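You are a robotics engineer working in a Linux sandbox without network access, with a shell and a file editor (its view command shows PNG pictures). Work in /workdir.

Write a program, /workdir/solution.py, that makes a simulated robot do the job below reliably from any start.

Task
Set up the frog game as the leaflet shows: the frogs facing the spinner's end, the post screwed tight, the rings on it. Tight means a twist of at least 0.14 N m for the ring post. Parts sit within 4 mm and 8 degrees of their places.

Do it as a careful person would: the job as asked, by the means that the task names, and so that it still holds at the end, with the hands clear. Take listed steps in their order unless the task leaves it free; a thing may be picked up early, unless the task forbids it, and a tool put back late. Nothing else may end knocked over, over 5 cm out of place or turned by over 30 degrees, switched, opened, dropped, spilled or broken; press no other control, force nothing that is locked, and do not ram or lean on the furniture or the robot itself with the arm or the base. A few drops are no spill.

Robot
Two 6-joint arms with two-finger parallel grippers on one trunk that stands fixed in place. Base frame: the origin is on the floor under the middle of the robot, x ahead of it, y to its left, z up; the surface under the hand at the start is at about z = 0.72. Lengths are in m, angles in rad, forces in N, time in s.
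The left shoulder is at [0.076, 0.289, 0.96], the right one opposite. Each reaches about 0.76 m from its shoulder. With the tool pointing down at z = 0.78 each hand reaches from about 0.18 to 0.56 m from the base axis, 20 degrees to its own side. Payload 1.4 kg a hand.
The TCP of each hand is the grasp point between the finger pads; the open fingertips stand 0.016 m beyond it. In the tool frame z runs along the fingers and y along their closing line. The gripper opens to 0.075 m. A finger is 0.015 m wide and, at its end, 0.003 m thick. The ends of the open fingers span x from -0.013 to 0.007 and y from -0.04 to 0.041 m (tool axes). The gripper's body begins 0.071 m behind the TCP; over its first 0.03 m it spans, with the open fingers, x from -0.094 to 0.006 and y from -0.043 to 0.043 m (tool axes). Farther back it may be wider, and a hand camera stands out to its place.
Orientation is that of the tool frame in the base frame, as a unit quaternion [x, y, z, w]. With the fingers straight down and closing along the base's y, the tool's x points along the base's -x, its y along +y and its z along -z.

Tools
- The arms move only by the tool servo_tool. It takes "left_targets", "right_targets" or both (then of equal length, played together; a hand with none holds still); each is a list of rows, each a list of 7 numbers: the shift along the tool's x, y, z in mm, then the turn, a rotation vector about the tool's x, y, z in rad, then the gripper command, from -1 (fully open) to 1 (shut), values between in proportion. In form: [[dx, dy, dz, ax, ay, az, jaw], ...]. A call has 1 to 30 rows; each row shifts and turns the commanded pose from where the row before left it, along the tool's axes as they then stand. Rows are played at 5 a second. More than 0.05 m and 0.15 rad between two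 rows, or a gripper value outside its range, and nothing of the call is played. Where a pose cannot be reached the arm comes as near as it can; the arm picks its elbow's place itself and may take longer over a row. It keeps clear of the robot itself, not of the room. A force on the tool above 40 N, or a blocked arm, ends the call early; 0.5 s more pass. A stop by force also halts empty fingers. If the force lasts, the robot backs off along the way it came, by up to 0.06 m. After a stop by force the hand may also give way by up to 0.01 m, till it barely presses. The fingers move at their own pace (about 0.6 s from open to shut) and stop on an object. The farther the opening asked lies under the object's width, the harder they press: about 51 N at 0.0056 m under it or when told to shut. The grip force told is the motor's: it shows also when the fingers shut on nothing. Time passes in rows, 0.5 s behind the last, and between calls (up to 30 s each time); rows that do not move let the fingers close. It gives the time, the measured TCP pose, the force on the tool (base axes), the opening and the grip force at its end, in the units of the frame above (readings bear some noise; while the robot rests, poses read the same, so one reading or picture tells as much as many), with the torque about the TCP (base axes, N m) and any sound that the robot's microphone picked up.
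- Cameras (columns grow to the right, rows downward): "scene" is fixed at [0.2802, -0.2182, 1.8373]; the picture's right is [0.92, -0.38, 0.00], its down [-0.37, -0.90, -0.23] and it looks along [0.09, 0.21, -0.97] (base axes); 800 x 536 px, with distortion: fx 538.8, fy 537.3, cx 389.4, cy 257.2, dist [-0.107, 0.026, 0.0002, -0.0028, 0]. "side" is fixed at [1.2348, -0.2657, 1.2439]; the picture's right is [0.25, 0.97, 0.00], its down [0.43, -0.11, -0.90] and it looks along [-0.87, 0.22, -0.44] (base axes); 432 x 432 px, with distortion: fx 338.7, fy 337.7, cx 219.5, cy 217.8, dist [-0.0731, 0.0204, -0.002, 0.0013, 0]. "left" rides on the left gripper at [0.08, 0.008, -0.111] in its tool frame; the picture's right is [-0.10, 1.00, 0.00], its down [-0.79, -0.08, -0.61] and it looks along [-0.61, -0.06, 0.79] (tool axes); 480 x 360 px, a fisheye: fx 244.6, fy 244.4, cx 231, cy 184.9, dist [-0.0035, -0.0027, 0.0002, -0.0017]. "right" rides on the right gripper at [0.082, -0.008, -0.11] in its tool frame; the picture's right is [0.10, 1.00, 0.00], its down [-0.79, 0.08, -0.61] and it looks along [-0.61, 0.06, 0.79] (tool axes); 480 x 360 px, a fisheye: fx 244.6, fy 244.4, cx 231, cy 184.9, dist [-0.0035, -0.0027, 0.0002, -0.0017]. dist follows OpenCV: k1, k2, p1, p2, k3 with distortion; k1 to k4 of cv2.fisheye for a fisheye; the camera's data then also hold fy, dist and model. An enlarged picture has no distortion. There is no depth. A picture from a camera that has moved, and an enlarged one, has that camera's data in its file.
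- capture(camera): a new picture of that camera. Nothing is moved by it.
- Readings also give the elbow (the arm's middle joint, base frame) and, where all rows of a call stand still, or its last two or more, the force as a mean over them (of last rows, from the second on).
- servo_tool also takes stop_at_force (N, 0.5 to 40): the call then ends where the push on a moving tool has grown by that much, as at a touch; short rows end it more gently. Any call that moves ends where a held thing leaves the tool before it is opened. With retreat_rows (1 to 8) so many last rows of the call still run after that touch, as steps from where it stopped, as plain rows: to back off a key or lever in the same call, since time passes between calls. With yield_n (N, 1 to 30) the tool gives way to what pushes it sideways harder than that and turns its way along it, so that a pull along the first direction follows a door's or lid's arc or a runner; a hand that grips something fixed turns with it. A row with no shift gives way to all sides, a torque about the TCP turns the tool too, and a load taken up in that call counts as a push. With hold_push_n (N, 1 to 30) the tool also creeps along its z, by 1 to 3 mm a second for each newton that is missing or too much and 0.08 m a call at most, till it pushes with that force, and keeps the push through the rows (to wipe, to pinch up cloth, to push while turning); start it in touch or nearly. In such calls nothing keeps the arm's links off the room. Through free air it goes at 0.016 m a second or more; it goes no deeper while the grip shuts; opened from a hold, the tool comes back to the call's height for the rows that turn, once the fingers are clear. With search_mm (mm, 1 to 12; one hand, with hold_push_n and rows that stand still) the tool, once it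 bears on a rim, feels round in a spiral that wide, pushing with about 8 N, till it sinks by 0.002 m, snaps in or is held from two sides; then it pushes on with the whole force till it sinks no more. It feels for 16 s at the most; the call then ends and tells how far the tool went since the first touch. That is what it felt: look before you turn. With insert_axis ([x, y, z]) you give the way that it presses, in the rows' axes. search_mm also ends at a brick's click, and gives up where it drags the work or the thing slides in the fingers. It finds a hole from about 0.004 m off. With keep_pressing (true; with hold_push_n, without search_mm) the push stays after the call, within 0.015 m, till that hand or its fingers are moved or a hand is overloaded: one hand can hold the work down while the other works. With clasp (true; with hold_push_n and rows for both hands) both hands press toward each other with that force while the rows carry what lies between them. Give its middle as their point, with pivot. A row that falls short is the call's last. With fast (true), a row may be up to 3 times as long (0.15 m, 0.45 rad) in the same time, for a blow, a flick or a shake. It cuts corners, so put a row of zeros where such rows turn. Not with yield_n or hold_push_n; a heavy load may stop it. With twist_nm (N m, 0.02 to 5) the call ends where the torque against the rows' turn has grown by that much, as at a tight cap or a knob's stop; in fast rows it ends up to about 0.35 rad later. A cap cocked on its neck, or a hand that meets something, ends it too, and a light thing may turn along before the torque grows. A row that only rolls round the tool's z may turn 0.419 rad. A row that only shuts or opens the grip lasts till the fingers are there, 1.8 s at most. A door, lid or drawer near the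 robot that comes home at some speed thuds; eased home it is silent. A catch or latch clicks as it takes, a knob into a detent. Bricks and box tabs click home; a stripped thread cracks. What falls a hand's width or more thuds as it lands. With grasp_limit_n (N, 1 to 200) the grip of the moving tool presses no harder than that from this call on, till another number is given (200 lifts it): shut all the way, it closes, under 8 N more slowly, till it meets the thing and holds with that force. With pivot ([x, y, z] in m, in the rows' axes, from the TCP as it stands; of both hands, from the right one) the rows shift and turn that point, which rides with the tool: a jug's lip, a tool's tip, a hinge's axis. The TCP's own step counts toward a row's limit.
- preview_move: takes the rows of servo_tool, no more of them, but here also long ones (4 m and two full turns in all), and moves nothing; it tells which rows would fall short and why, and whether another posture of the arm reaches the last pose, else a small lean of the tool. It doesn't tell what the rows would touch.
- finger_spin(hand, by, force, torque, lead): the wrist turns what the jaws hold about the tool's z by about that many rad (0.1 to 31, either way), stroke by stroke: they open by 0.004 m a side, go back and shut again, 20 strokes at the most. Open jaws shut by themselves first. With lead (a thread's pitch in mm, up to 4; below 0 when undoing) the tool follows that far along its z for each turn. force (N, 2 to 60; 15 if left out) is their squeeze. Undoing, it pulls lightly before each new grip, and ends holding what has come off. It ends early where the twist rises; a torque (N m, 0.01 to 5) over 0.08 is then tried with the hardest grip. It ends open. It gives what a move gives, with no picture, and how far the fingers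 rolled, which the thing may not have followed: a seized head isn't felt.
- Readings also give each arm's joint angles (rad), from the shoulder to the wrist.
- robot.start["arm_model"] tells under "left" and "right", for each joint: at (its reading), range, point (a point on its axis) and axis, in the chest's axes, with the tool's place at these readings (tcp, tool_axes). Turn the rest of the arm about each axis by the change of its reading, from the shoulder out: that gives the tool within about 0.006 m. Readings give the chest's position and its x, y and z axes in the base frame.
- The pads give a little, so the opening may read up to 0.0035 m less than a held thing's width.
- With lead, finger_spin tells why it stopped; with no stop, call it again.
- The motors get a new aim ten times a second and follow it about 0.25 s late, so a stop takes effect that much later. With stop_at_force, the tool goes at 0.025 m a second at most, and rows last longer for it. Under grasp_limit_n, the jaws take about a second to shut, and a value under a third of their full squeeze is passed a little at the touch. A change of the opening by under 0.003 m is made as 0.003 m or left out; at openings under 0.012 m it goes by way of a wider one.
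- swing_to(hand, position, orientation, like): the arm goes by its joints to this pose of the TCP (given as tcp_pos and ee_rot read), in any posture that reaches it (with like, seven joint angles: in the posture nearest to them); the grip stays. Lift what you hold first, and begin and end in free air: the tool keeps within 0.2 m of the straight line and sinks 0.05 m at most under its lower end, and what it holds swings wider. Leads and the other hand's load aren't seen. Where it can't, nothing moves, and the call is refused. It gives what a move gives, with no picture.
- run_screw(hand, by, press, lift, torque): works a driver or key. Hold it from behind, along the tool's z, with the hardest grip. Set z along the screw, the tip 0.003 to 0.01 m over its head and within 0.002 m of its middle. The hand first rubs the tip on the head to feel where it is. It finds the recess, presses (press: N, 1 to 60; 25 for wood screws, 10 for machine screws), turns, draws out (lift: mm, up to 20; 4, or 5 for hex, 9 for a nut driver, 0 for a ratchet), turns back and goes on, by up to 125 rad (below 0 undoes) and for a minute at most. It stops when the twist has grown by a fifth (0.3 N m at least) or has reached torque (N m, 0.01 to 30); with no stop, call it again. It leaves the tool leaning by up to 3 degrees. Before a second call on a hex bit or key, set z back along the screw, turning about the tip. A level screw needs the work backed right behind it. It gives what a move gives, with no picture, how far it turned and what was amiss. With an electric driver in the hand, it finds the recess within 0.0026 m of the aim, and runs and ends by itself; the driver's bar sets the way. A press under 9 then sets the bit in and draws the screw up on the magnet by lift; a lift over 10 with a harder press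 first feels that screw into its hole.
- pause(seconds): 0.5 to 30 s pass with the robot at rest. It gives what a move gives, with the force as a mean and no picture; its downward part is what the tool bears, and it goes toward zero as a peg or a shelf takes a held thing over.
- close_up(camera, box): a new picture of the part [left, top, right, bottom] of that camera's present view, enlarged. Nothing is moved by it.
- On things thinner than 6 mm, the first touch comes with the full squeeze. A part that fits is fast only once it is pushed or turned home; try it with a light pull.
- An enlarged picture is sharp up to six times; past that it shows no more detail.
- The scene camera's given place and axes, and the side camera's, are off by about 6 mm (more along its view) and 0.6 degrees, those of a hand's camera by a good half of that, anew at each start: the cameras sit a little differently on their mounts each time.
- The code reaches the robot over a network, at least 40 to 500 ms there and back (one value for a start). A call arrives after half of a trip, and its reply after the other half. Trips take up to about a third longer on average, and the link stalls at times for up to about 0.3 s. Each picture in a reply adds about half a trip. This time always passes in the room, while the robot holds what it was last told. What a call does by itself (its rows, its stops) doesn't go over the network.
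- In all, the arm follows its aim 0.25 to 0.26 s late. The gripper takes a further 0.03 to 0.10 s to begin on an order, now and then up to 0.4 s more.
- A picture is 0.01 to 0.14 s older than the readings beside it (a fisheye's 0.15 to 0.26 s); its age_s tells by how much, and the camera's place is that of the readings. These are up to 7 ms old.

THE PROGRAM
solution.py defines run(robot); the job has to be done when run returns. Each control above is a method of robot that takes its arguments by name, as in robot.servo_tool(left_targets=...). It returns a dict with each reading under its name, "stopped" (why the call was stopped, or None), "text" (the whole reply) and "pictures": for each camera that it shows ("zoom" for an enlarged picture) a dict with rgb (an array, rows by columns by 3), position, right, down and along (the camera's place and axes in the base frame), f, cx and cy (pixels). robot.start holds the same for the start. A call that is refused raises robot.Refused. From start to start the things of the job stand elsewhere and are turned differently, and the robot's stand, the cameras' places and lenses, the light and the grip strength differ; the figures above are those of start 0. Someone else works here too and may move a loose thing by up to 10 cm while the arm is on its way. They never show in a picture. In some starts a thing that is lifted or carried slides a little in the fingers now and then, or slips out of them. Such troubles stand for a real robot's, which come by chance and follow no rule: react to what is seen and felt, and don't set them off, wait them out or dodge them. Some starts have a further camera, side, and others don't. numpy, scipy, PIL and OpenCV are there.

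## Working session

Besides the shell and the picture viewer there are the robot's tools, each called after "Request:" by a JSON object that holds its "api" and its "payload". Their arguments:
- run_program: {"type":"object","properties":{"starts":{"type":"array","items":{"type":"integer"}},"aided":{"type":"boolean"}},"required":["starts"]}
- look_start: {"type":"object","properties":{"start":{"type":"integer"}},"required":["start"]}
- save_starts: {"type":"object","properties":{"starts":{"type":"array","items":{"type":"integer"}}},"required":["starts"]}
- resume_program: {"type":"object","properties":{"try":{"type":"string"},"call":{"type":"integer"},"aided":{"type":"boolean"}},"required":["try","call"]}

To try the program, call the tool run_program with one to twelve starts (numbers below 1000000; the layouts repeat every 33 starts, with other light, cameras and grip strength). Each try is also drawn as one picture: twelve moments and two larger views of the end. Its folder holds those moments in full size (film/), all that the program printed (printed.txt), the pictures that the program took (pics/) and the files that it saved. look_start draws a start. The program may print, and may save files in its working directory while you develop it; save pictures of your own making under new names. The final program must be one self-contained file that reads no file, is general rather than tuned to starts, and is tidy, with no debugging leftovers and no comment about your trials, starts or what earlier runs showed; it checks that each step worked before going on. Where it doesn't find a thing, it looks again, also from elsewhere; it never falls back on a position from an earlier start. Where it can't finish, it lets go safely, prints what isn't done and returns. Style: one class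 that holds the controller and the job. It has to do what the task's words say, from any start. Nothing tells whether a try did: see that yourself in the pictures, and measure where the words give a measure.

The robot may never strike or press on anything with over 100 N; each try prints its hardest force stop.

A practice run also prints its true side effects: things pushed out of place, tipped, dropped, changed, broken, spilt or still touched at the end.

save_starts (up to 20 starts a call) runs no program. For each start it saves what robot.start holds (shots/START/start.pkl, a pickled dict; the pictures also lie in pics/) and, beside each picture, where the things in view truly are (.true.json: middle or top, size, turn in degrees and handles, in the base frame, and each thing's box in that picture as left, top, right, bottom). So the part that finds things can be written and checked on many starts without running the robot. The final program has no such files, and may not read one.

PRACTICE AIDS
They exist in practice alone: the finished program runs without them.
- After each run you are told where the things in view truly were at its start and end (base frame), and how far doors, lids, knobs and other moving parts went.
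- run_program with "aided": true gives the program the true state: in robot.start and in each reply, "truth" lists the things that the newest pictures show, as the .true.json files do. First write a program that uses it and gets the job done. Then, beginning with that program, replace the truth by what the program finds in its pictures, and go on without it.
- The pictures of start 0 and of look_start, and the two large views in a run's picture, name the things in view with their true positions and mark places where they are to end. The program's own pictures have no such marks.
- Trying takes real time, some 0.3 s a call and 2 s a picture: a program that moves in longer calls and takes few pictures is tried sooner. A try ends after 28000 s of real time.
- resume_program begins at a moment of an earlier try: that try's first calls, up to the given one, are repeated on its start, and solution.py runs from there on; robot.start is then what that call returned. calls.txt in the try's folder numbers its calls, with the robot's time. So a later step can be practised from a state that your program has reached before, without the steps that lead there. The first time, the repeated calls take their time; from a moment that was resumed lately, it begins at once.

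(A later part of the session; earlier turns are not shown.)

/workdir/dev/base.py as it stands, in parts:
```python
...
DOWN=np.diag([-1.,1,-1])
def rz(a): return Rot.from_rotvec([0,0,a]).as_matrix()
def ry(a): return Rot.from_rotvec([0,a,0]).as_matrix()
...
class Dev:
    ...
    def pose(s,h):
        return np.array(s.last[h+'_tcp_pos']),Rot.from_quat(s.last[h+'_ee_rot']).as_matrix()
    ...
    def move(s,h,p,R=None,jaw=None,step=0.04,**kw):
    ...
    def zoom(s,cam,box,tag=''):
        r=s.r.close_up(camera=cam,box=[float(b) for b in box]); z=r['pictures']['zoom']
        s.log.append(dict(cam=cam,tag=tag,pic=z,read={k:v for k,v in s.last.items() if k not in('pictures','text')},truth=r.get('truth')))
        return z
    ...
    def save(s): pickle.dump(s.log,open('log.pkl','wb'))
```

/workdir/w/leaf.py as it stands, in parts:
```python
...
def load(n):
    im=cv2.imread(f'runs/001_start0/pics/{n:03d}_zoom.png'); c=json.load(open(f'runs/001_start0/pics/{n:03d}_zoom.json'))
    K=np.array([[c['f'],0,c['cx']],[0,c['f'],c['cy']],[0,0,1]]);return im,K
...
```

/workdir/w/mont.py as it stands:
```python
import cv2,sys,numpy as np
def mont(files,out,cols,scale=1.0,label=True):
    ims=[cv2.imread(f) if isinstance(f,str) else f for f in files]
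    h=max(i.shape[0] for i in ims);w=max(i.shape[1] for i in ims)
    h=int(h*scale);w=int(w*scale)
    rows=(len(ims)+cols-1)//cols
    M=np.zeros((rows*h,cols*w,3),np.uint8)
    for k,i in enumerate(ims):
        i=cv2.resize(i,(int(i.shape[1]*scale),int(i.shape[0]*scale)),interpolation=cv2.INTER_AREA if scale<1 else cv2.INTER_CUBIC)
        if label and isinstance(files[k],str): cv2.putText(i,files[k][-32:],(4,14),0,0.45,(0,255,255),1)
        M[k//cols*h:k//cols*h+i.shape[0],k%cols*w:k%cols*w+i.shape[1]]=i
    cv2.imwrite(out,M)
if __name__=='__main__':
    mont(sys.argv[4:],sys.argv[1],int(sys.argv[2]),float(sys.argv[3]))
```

Request:
{"api": "run_program", "payload": {"starts": [0], "aided": true}}

```text
start 0: the program ran to its end; ended at 120 s after 92 calls; force stops 0; side effects: none; picture: runs/004_start0/film.png
truly, at the start (base frame, m): green game deck middle [0.474, 0.294, 0.76], turned -96.0 degrees; blue lane divider middle [0.555, -0.171, 0.748], turned -13.0 degrees; red side board middle [0.538, -0.245, 0.763], turned -13.0 degrees; blue lane divider middle [0.546, -0.208, 0.748], turned -13.0 degrees; red side board middle [0.529, -0.282, 0.763], turned -13.0 degrees; yellow back board middle [0.521, -0.319, 0.783], turned -13.0 degrees; game leg middle [0.284, 0.327, 0.77], turned -82.0 degrees; game leg middle [0.291, 0.275, 0.77], turned -82.0 degrees; game leg middle [0.298, 0.224, 0.77], turned -82.0 degrees; game leg middle [0.305, 0.172, 0.77], turned -82.0 degrees; large brass frog middle [0.628, -0.41, 0.749], turned 162.0 degrees; small brass frog middle [0.416, -0.392, 0.742], turned 47.0 degrees; small brass frog middle [0.408, -0.178, 0.742], turned -52.0 degrees; paddle spinner middle [0.341, -0.357, 0.73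], turned -96.0 degrees; brass throwing ring middle [0.332, -0.254, 0.724], turned -20.0 degrees; brass throwing ring middle [0.554, -0.459, 0.724], turned -103.0 degrees
truly, at the end (base frame, m): green game deck middle [0.474, 0.294, 0.76], turned -96.0 degrees; blue lane divider middle [0.555, -0.171, 0.748], turned -13.0 degrees; red side board middle [0.538, -0.245, 0.763], turned -13.0 degrees; blue lane divider middle [0.546, -0.208, 0.748], turned -13.0 degrees; red side board middle [0.529, -0.282, 0.763], turned -13.0 degrees; yellow back board middle [0.521, -0.319, 0.783], turned -13.0 degrees; game leg middle [0.284, 0.327, 0.77], turned -82.0 degrees; game leg middle [0.291, 0.275, 0.77], turned -82.0 degrees; game leg middle [0.298, 0.224, 0.77], turned -82.0 degrees; game leg middle [0.305, 0.172, 0.77], turned -82.0 degrees; large brass frog middle [0.628, -0.41, 0.749], turned 162.0 degrees; small brass frog middle [0.416, -0.392, 0.742], turned 47.0 degrees; small brass frog middle [0.408, -0.178, 0.742], turned -52.0 degrees; paddle spinner middle [0.341, -0.357, 0.73], turned -96.0 degrees; brass throwing ring middle [0.332, -0.254, 0.724], turned -20.0 degrees; brass throwing ring middle [0.554, -0.459, 0.724], turned -103.0 degrees
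short right [0.452 0.008 0.945] [ 0.437 -0.061  0.947]
short right [ 0.415 -0.044  0.933] [ 0.391 -0.059  0.934]
short right [ 0.405 -0.082  0.84 ] [ 0.404 -0.078  0.845]
short right [ 0.575 -0.052  0.84 ] [ 0.518 -0.057  0.846]
short right [ 0.539 -0.067  0.839] [ 0.493 -0.091  0.824]
short right [ 0.519 -0.237  0.974] [ 0.552 -0.168  0.93 ]
short right [ 0.501 -0.33   0.954] [ 0.487 -0.312  0.96 ]
short right [ 0.516 -0.155  0.954] [ 0.516 -0.165  0.956]
short right [ 0.656 -0.402  0.866] [ 0.538 -0.196  0.943]
short right [ 0.631 -0.382  0.866] [ 0.573 -0.261  0.915]
short right [ 0.449 -0.384  0.826] [ 0.398 -0.387  0.849]
short right [ 0.548 -0.377  0.856] [ 0.54  -0.353  0.848]
short right [ 0.523 -0.357  0.856] [ 0.483 -0.352  0.867]
short left [0.555 0.192 0.86 ] [0.562 0.204 0.863]
short left [0.523 0.213 0.859] [0.465 0.222 0.861]
```

```bash
cd /workdir; ls runs/004_start0/pics/*.png | tail -n +5 > w/l.txt; wc -l w/l.txt; python3 w/mont.py w/m1.png 4 1 $(sed -n '3,14p' w/l.txt); python3 w/mont.py w/m2.png 4 1 $(sed -n '15,26p' w/l.txt); python3 w/mont.py w/m3.png 4 1 $(sed -n '27,33p' w/l.txt)
```

```text
33 w/l.txt
```

View /workdir/w/m1.png

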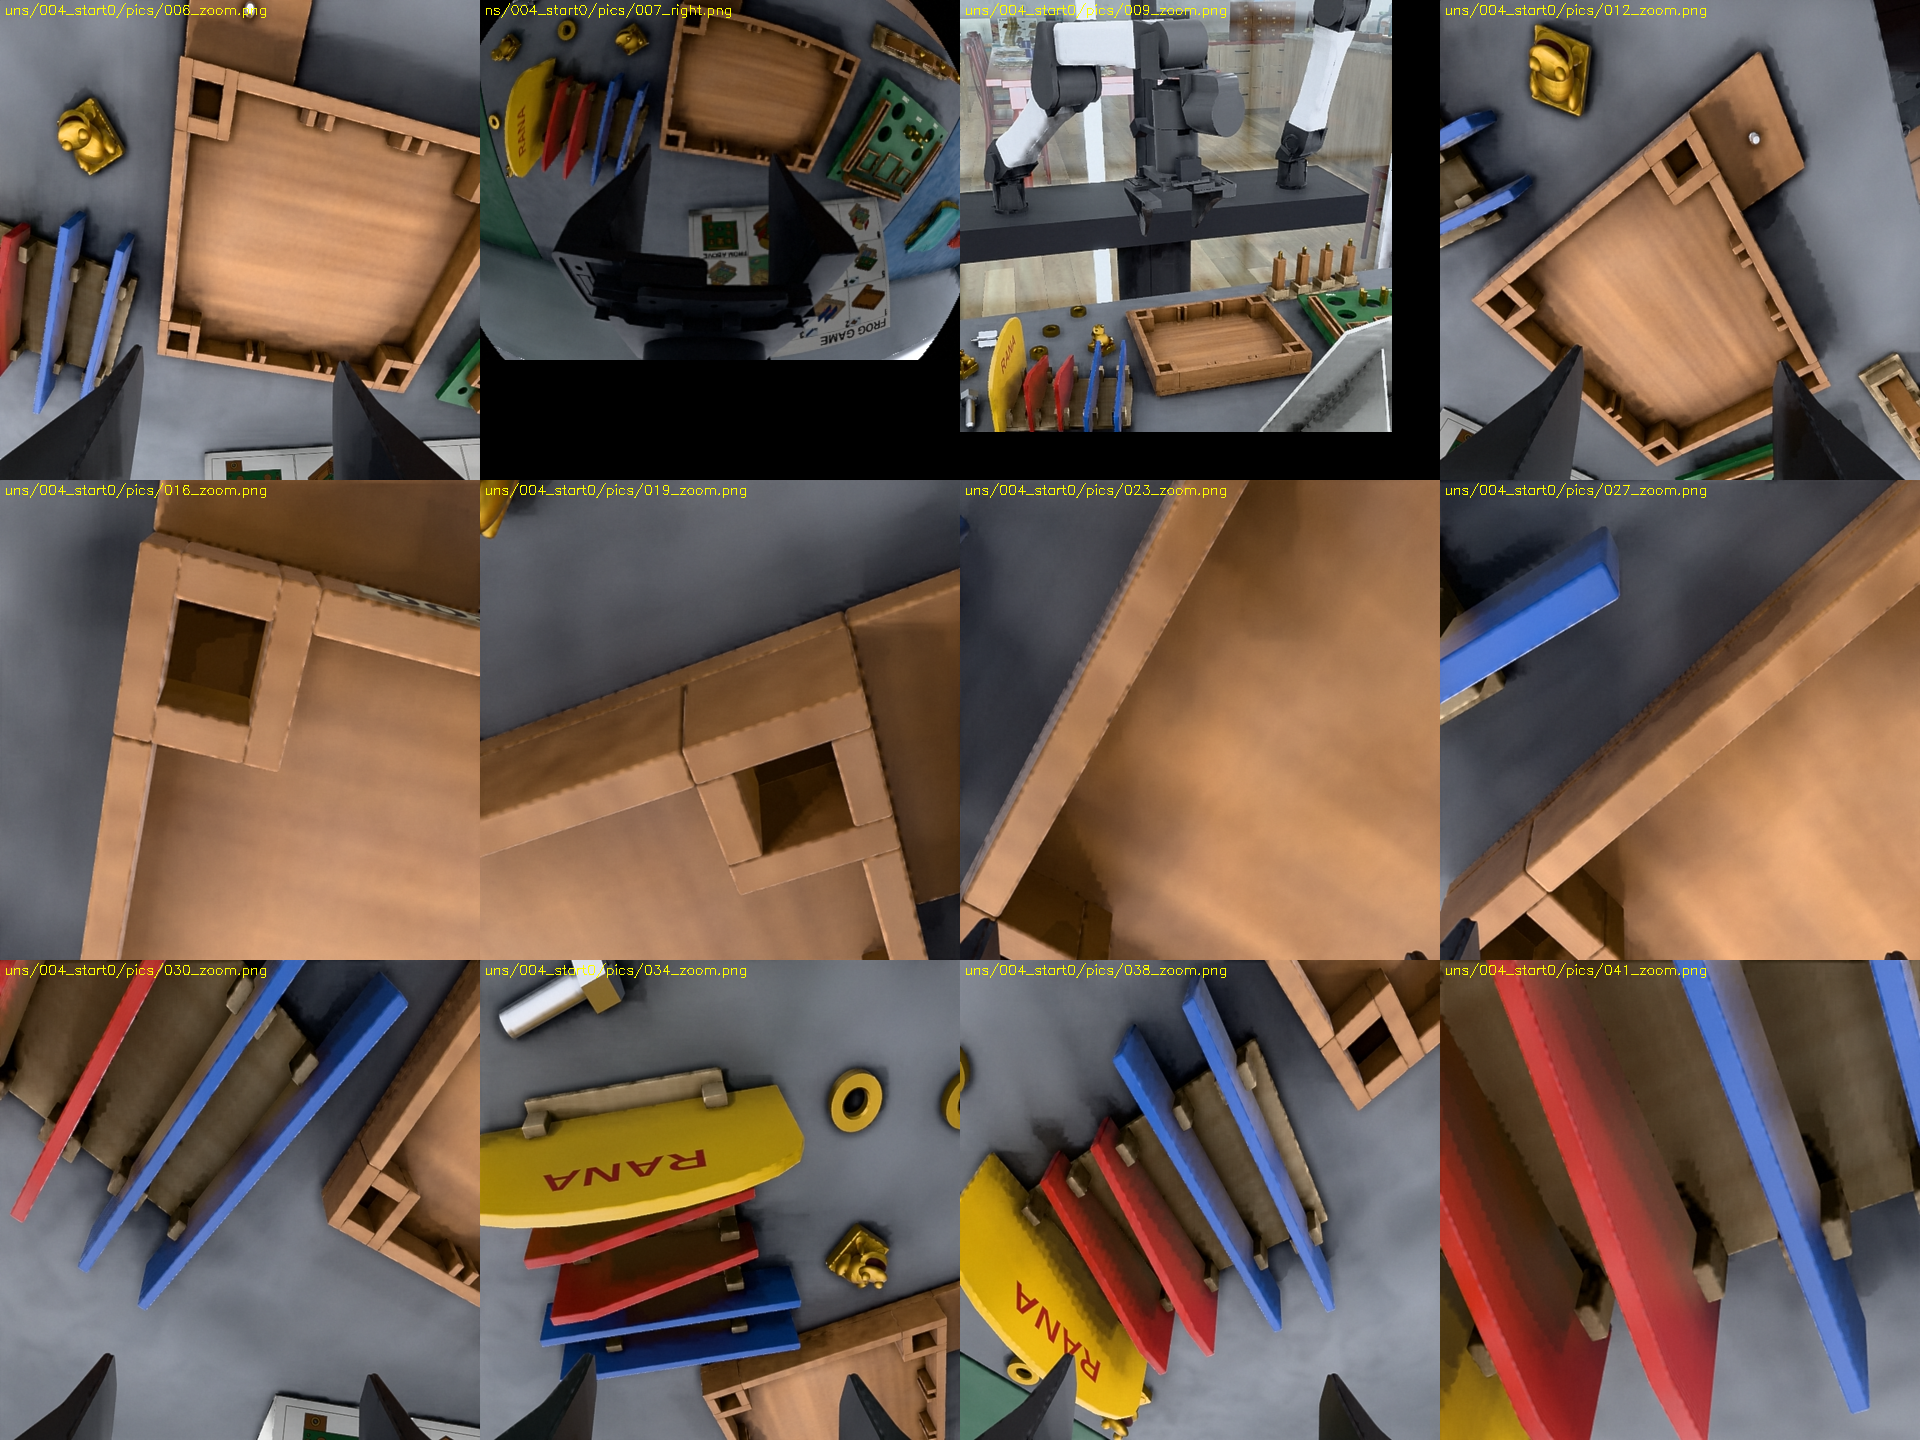

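View /workdir/w/m2.png

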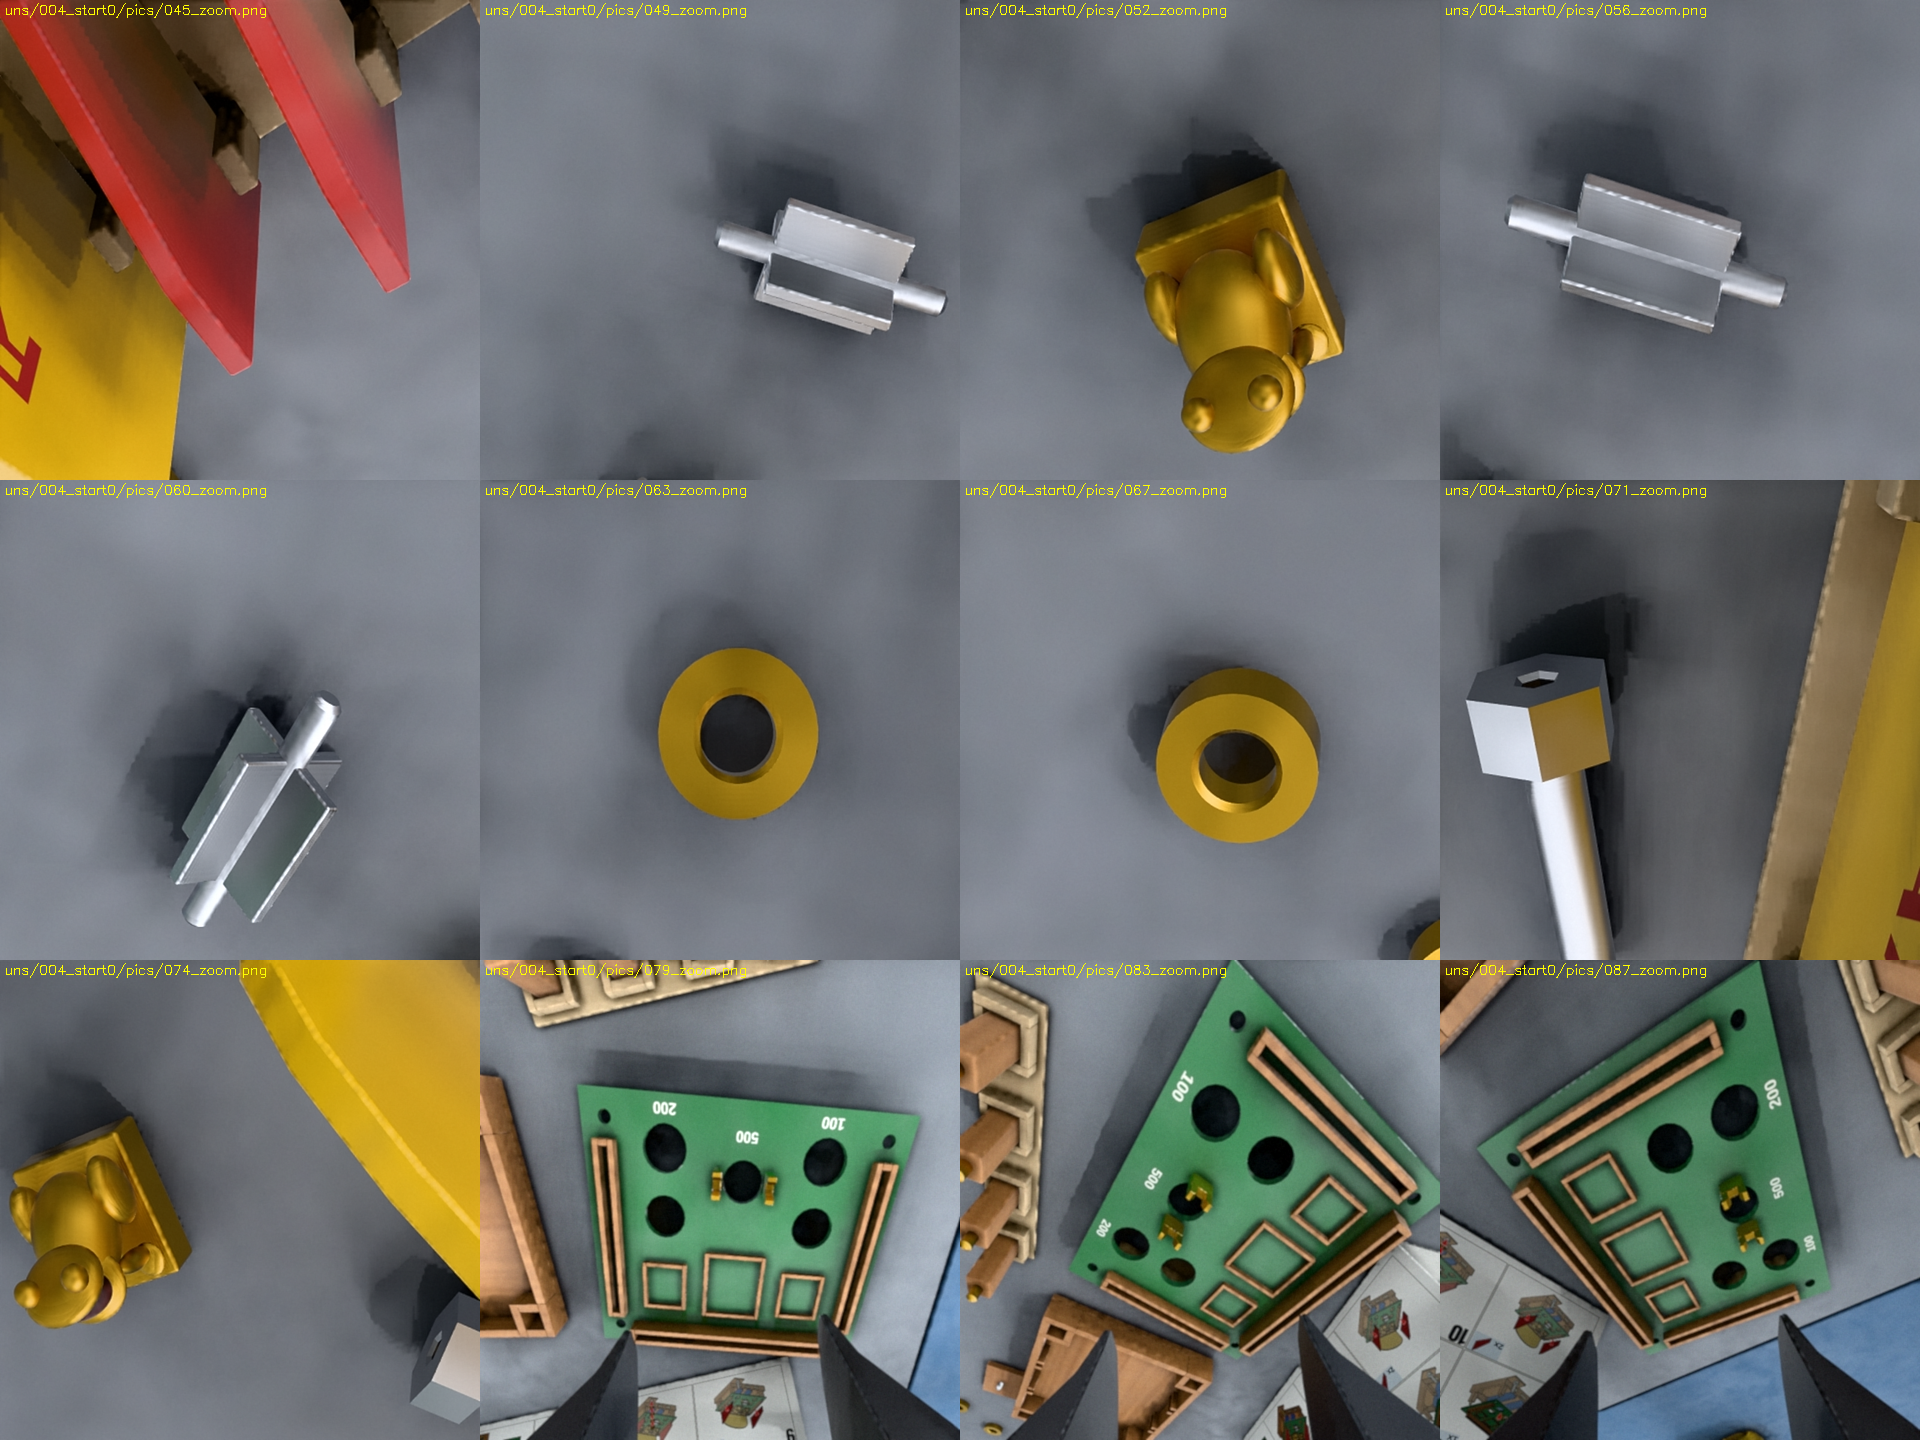

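View /workdir/w/m3.png

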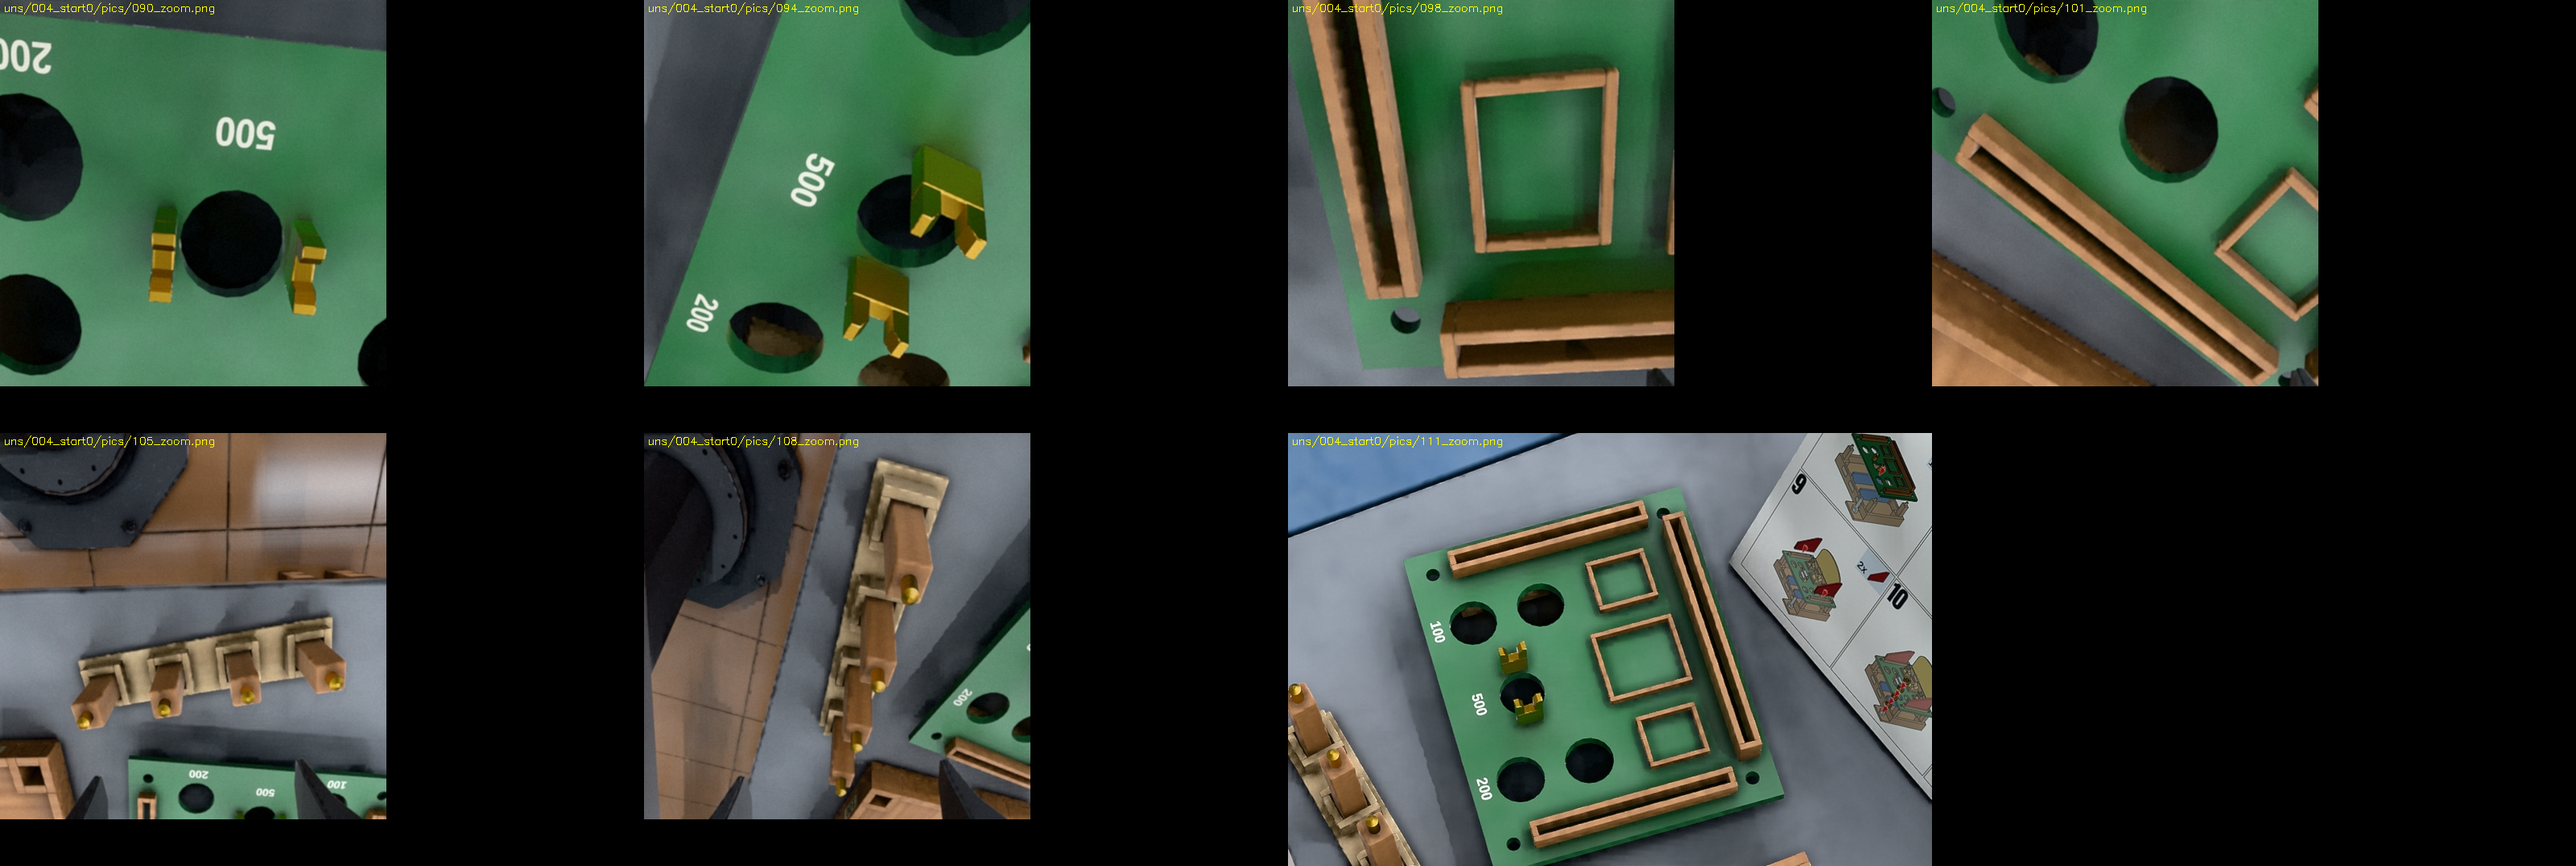

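```bash
cd /workdir; cat > dev/kin0.py <<'E'
import numpy as np,pickle
from scipy.spatial.transform import Rotation as Rot
np.set_printoptions(precision=4,suppress=True,linewidth=160)
def rod(a,t):
    K=np.array([[0,-a[2],a[1]],[a[2],0,-a[0]],[-a[1],a[0],0]]);return np.eye(3)+np.sin(t)*K+(1-np.cos(t))*K@K
def fk(m,q,full=False):
    R=np.eye(3);p=np.zeros(3);pts=[];axs=[]
    for i in range(7):
        a=np.array(m['axis'][i]);c=np.array(m['point'][i])
        if not a.any():continue
        a=a/np.linalg.norm(a)
        pts.append(R@c+p);axs.append(R@a)
        Ri=rod(a,q[i]-m['at'][i]);p=p+R@(c-Ri@c);R=R@Ri
    return R@m['tcp']+p,R@np.array(m['tool_axes']).T,np.array(pts),np.array(axs)
if __name__=='__main__':
    for s in (0,1,5):
        st=pickle.load(open(f'shots/{s}/start.pkl','rb'))
        for h in('left','right'):
            m=st['arm_model'][h]
            p,R,pts,axs=fk(m,[0,0,0,np.pi/2,np.pi/2,np.pi/2,0])
            print(s,h,p);print(R);print(np.c_[pts,axs])
    st=pickle.load(open(f'shots/0/start.pkl','rb'))
    for e in pickle.load(open('runs/004_start0/log.pkl','rb')):
        h=e['cam']
        if h in('left','right'):
            r=e['read'];p,R,_,_=fk(st['arm_model'][h],r[h+'_joint angles'])
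            print(h,np.array(r[h+'_joint angles']),1000*(p+[0,0,0.96]-r[h+'_tcp_pos']),np.degrees(Rot.from_matrix(R.T@Rot.from_quat(r[h+'_ee_rot']).as_matrix()).as_rotvec()))
E
python3 dev/kin0.py
```

```text
0 left [0.281  0.3    0.0836]
[[-1.     -0.      0.    ]
 [ 0.      1.      0.0001]
 [ 0.      0.     -1.    ]]
[[ 0.06    0.3    -0.0409  0.      0.     -1.    ]
 [ 0.08    0.2999  0.      0.      1.      0.    ]
 [ 0.08    0.3     0.264   0.      1.     -0.    ]
 [ 0.325   0.3     0.324   0.      1.     -0.    ]
 [ 0.3645  0.3     0.25    1.     -0.      0.    ]
 [ 0.325   0.3     0.2147 -0.     -0.0001  1.    ]]
0 right [ 0.281  -0.3001  0.0837]
[[-1.      0.0002  0.0001]
 [ 0.0001  1.     -0.    ]
 [-0.0001 -0.     -1.    ]]
[[ 0.06   -0.3    -0.0409  0.      0.      1.    ]
 [ 0.08   -0.3     0.      0.0001  1.      0.    ]
 [ 0.08   -0.3     0.264   0.0001  1.     -0.    ]
 [ 0.325  -0.3001  0.324   0.0001  1.      0.    ]
 [ 0.3645 -0.3     0.25   -1.      0.0001 -0.    ]
 [ 0.3249 -0.3     0.2147  0.0001 -0.     -1.    ]]
1 left [0.281  0.3    0.0837]
[[-1.     -0.0001 -0.    ]
 [-0.0001  1.      0.0001]
 [ 0.      0.0001 -1.    ]]
[[ 0.06    0.3    -0.0409  0.      0.     -1.    ]
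 [ 0.08    0.3     0.     -0.0001  1.      0.    ]
 [ 0.08    0.3     0.264  -0.0001  1.      0.    ]
 [ 0.325   0.3     0.324  -0.0001  1.      0.    ]
 [ 0.3646  0.3     0.25    1.      0.0001 -0.    ]
 [ 0.325   0.3     0.2147  0.     -0.0001  1.    ]]
1 right [ 0.281  -0.3     0.0837]
[[-1.      0.     -0.0001]
 [ 0.      1.      0.    ]
 [ 0.0001  0.     -1.    ]]
[[ 0.06   -0.3    -0.0409  0.      0.      1.    ]
 [ 0.08   -0.3     0.      0.      1.      0.    ]
 [ 0.08   -0.3     0.264   0.      1.      0.    ]
 [ 0.325  -0.2999  0.324   0.      1.      0.    ]
 [ 0.3645 -0.3     0.25   -1.      0.      0.0001]
 [ 0.325  -0.3     0.2147 -0.0001  0.     -1.    ]]
5 left [0.281  0.3    0.0837]
[[-1.     -0.      0.0001]
 [-0.      1.     -0.    ]
 [-0.0001  0.     -1.    ]]
[[ 0.06    0.3    -0.0409  0.      0.     -1.    ]
 [ 0.08    0.2999  0.      0.      1.      0.    ]
 [ 0.08    0.3     0.264   0.      1.     -0.    ]
 [ 0.325   0.3     0.324   0.      1.     -0.    ]
 [ 0.3645  0.3     0.25    1.      0.0001  0.    ]
 [ 0.325   0.3     0.2147 -0.0001  0.      1.    ]]
5 right [ 0.281  -0.3     0.0837]
[[-1.     -0.0001  0.0001]
 [-0.0001  1.      0.0001]
 [-0.0001  0.     -1.    ]]
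[[ 0.06   -0.3    -0.0409  0.      0.      1.    ]
 [ 0.08   -0.3     0.      0.      1.      0.    ]
 [ 0.08   -0.3     0.264   0.      1.      0.    ]
 [ 0.325  -0.3     0.3241  0.      1.     -0.    ]
 [ 0.3645 -0.3     0.25   -1.      0.     -0.0001]
 [ 0.325  -0.3     0.2147  0.0001  0.0001 -1.    ]]
right [0.513 0.817 0.    0.784 1.426 1.564 0.513] [ 0.0814 -0.077   0.1614] [0.1204 0.0276 0.0085]
right [0.513 0.817 0.    0.784 1.426 1.564 0.513] [ 0.0814 -0.077   0.1614] [0.1204 0.0276 0.0085]
right [ 0.628  0.581  0.     1.241  1.175  1.532 -0.143] [ 0.136  -0.5299  0.2614] [ 0.0254 -0.0495 -0.1104]
right [0.515 0.761 0.    1.314 1.054 1.562 0.503] [ 0.8066 -0.0307  0.3313] [-0.0116  0.0453 -0.1198]
right [ 0.567  0.468  0.     1.82   0.637  1.457 -0.456] [-0.3011 -0.1691 -0.2396] [ 0.0785 -0.0149  0.1298]
right [0.469 1.265 0.    0.325 1.248 1.538 0.089] [ 0.2821 -0.2434  0.04  ] [-0.1243  0.089  -0.093 ]
right [ 0.445  1.054  0.     0.883  1.121  1.499 -0.227] [-0.1678 -0.1447  0.185 ] [ 0.034  -0.0359  0.0508]
right [ 0.248  1.     0.     0.527  1.318  1.525 -0.024] [-0.0505  0.3313  0.2375] [-0.0167  0.0322 -0.0766]
right [-0.033  0.698  0.     0.942  1.457  1.332 -1.049] [-0.0127  0.1354  0.2832] [-0.0516  0.0106  0.0149]
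right [0.3   0.803 0.    0.773 1.421 1.852 1.246] [ 0.2323 -0.3603 -0.3314] [ 0.0306  0.0981 -0.027 ]
right [0.218 0.885 0.    0.7   1.4   1.803 1.045] [-0.1388 -0.3105  0.2446] [ 0.1068  0.062  -0.0367]
right [0.08  0.993 0.    0.592 1.356 1.815 1.086] [-0.0852 -0.2266  0.3402] [ 0.0759  0.0475 -0.1306]
right [-0.195  0.874  0.     1.215  1.384  1.649 -0.169] [-0.0425 -0.2461  0.48  ] [-0.0037  0.0044 -0.051 ]
right [-0.234  0.483  0.     1.817  0.749  1.812  1.143] [-0.6313  0.174  -0.2184] [-0.0435 -0.0905  0.0691]
right [-0.129  0.649  0.     1.667  0.99   1.599 -0.117] [-0.7161 -0.3251 -0.0626] [ 0.0099 -0.1395  0.0132]
right [-0.168  0.251  0.     2.196  0.618  1.806  1.208] [-0.0345 -0.2044  0.2586] [0.0339 0.021  0.0039]
right [0.14  0.634 0.    1.728 0.939 1.557 0.147] [-0.2705 -0.1645  0.1397] [ 0.0467 -0.088  -0.0089]
right [0.187 0.258 0.    2.21  0.689 1.822 1.578] [-0.2855  0.0014 -0.0383] [-0.0443  0.0251  0.021 ]
right [-0.113  1.166  0.     0.55   1.319  1.611  0.157] [0.1765 0.334  0.1769] [0.0242 0.0802 0.0557]
right [-0.124  0.846  0.     1.073  1.346  1.813  1.258] [-0.4131 -0.0603  0.082 ] [-0.1083 -0.028   0.0507]
left [0.031 0.695 0.    0.988 1.459 1.566 0.024] [ 0.1129  0.6427 -0.303 ] [ 0.0727 -0.0296  0.0579]
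left [-0.133  0.384  0.     1.497  1.171  1.332 -1.157] [ 0.1907  0.3629 -0.0483] [ 0.0763 -0.0306  0.0361]
left [0.18  0.426 0.    1.421 1.185 1.813 1.208] [-0.3581 -0.4956 -0.1946] [ 0.0548 -0.1025  0.0116]
left [0.026 0.656 0.    1.429 1.059 1.581 0.035] [ 0.5901 -0.1601  0.3772] [0.0181 0.1104 0.0576]
left [-0.093  0.361  0.     1.881  0.815  1.232 -1.302] [ 0.0204  0.485  -0.0089] [-0.0094  0.0306  0.0577]
left [0.178 1.213 0.    0.353 1.281 1.539 0.012] [-0.0046 -0.4324  0.5153] [-0.0799  0.0785 -0.1466]
left [ 0.164  0.773  0.     1.218  1.185  1.314 -0.845] [ 0.1237 -0.0773  0.0714] [ 0.0493 -0.0753 -0.028 ]
left [0.199 0.038 0.    1.988 1.1   1.562 0.19 ] [-0.0909  0.1064  0.0746] [ 0.0224 -0.0214 -0.0608]
left [-0.066 -0.276  0.     2.293  1.014  1.241 -1.264] [ 0.5122 -0.1294 -0.0196] [ 0.0464 -0.0413 -0.1292]
```

```bash
cd /workdir; cat > w/top.py <<'E'
import cv2,numpy as np,pickle,sys
sys.path.insert(0,'w');from mont import mont
ims=[]
for s in range(12):
    st=pickle.load(open(f'shots/{s}/start.pkl','rb'));c=st['pictures']['scene']
    xs=np.arange(0.85,0.15,-0.002);ys=np.arange(0.65,-0.6,-0.002)
    X,Y=np.meshgrid(xs,ys,indexing='ij');P=np.stack([X,Y,np.full_like(X,0.74)],-1).reshape(-1,3)-c['position']
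    Q=P@np.array([c['right'],c['down'],c['along']]).T
    uv,_=cv2.projectPoints(Q,np.zeros(3),np.zeros(3),np.array([[c['f'],0,c['cx']],[0,c['fy'],c['cy']],[0,0,1]]),np.array(c['dist'],float))
    uv=uv.reshape(X.shape+(2,)).astype(np.float32)
    im=cv2.remap(c['rgb'][...,::-1],uv[...,0],uv[...,1],cv2.INTER_LINEAR).copy()
    for yb in(0.3,-0.3):
        for r in (0.49,0.6,0.7):cv2.circle(im,(int((0.65-yb)/0.002),int((0.85-0.06)/0.002)),int(r/0.002),(0,0,255) if yb<0 else (255,0,0),1)
    cv2.putText(im,str(s),(5,20),0,0.7,(255,255,255),2)
    ims.append(im)
mont(ims,'w/m1.png',3)
E
python3 w/top.py
```

```text
(no output)
```

View /workdir/w/m1.png

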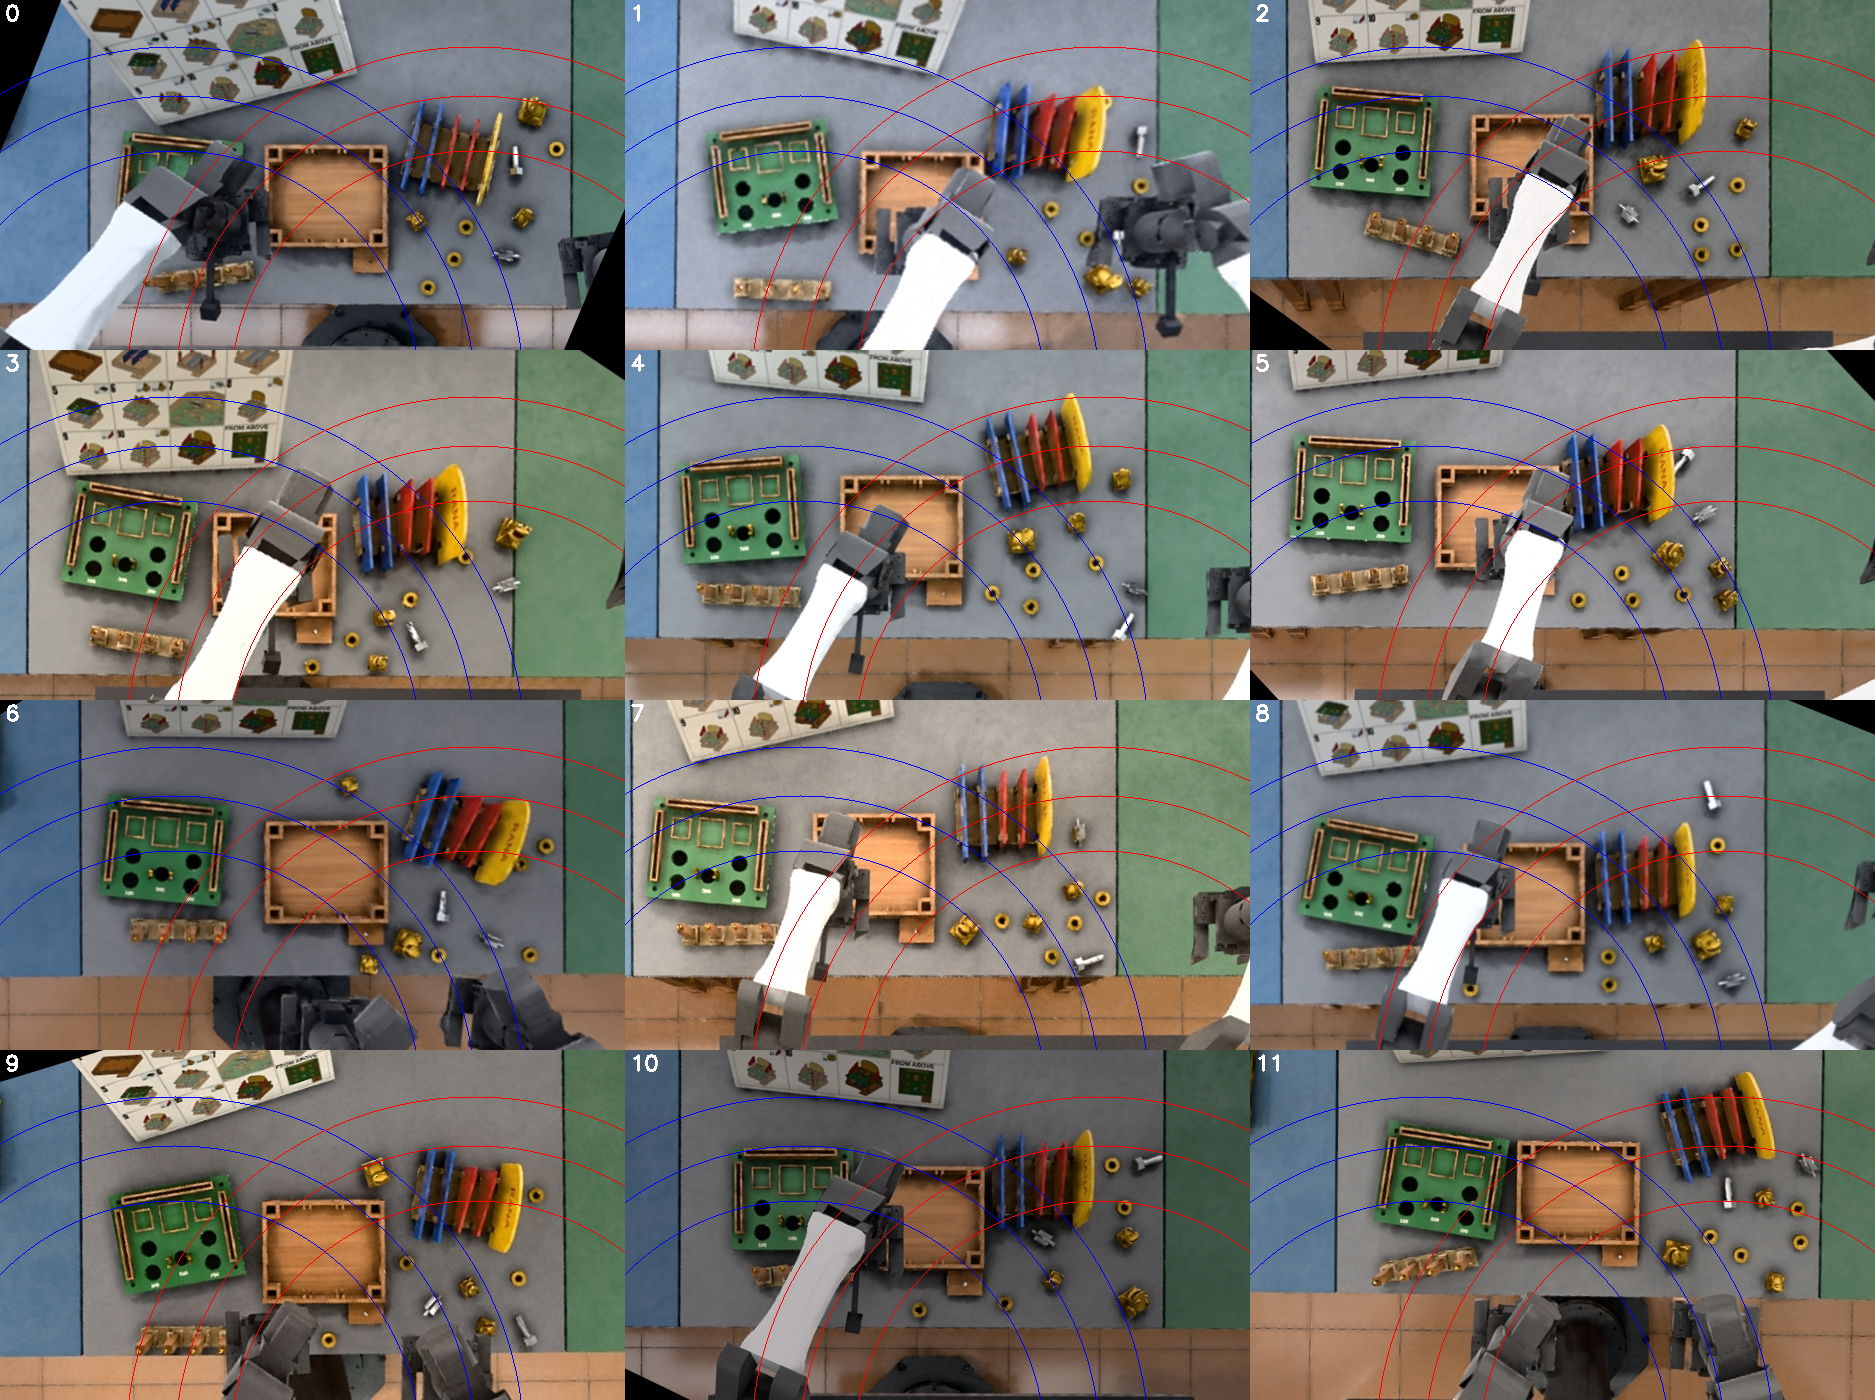

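```bash
cd /workdir; cat > solution.py <<'E'
import sys; sys.path.insert(0,'/workdir/dev')
from base import *
def box(c,p,half):
    q=np.array([c['right'],c['down'],c['along']])@(np.array(p)-c['position'])
    u=c['f']*q[0]/q[2]+c['cx'];v=c['f']*q[1]/q[2]+c['cy'];h=half*c['f']/q[2]
    return [u-h,v-h,u+h,v+h]
def run(robot):
    d=Dev(robot); side=robot.start['pictures']['side']; sc=robot.start['pictures']['scene']
    d.move('left',[0.3,0.45,1.0],DOWN)
    p=np.array([0.42,-0.2,0.95])
    for yaw,jaw in ((0,-1),(90,-1),(90,1),(0,1),(-75,-1)):
        R=rz(np.radians(yaw-14))@DOWN
        d.move('right',p,R,jaw=jaw); d.last=robot.pause(seconds=0.7)
        d.zoom('side',box(side,p+[0,0,0.1],0.17),'hand')
        d.zoom('side',box(side,p+[0,0,0.04],0.09),'hand')
        if yaw==0: d.zoom('right',[110,90,350,330],'fingers')
    d.move('right',[0.42,-0.04,0.85],rz(0.6)@ry(-0.3)@DOWN,jaw=1)
    d.zoom('scene',[350,180,510,340],'tray')
    d.move('right',[0.44,-0.03,0.765],rz(0.6)@ry(-0.3)@DOWN,jaw=1)
    for i in range(16):
        p0,R0=d.pose('right')
        d.last=robot.servo_tool(right_targets=[[*map(float,R0.T@[0,-5,0]),0,0,0,1]])
        print(d.last['right_tcp_pos'],d.last['right_contact_force'],d.last['right_ee_rot'],d.last['stopped'])
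        if np.linalg.norm(d.last['right_contact_force'])>22:break
    d.zoom('side',box(side,[0.45,-0.05,0.78],0.12),'hand')
    d.zoom('scene',[350,180,510,340],'tray')
    d.save()
E
```

```text
(no output)
```

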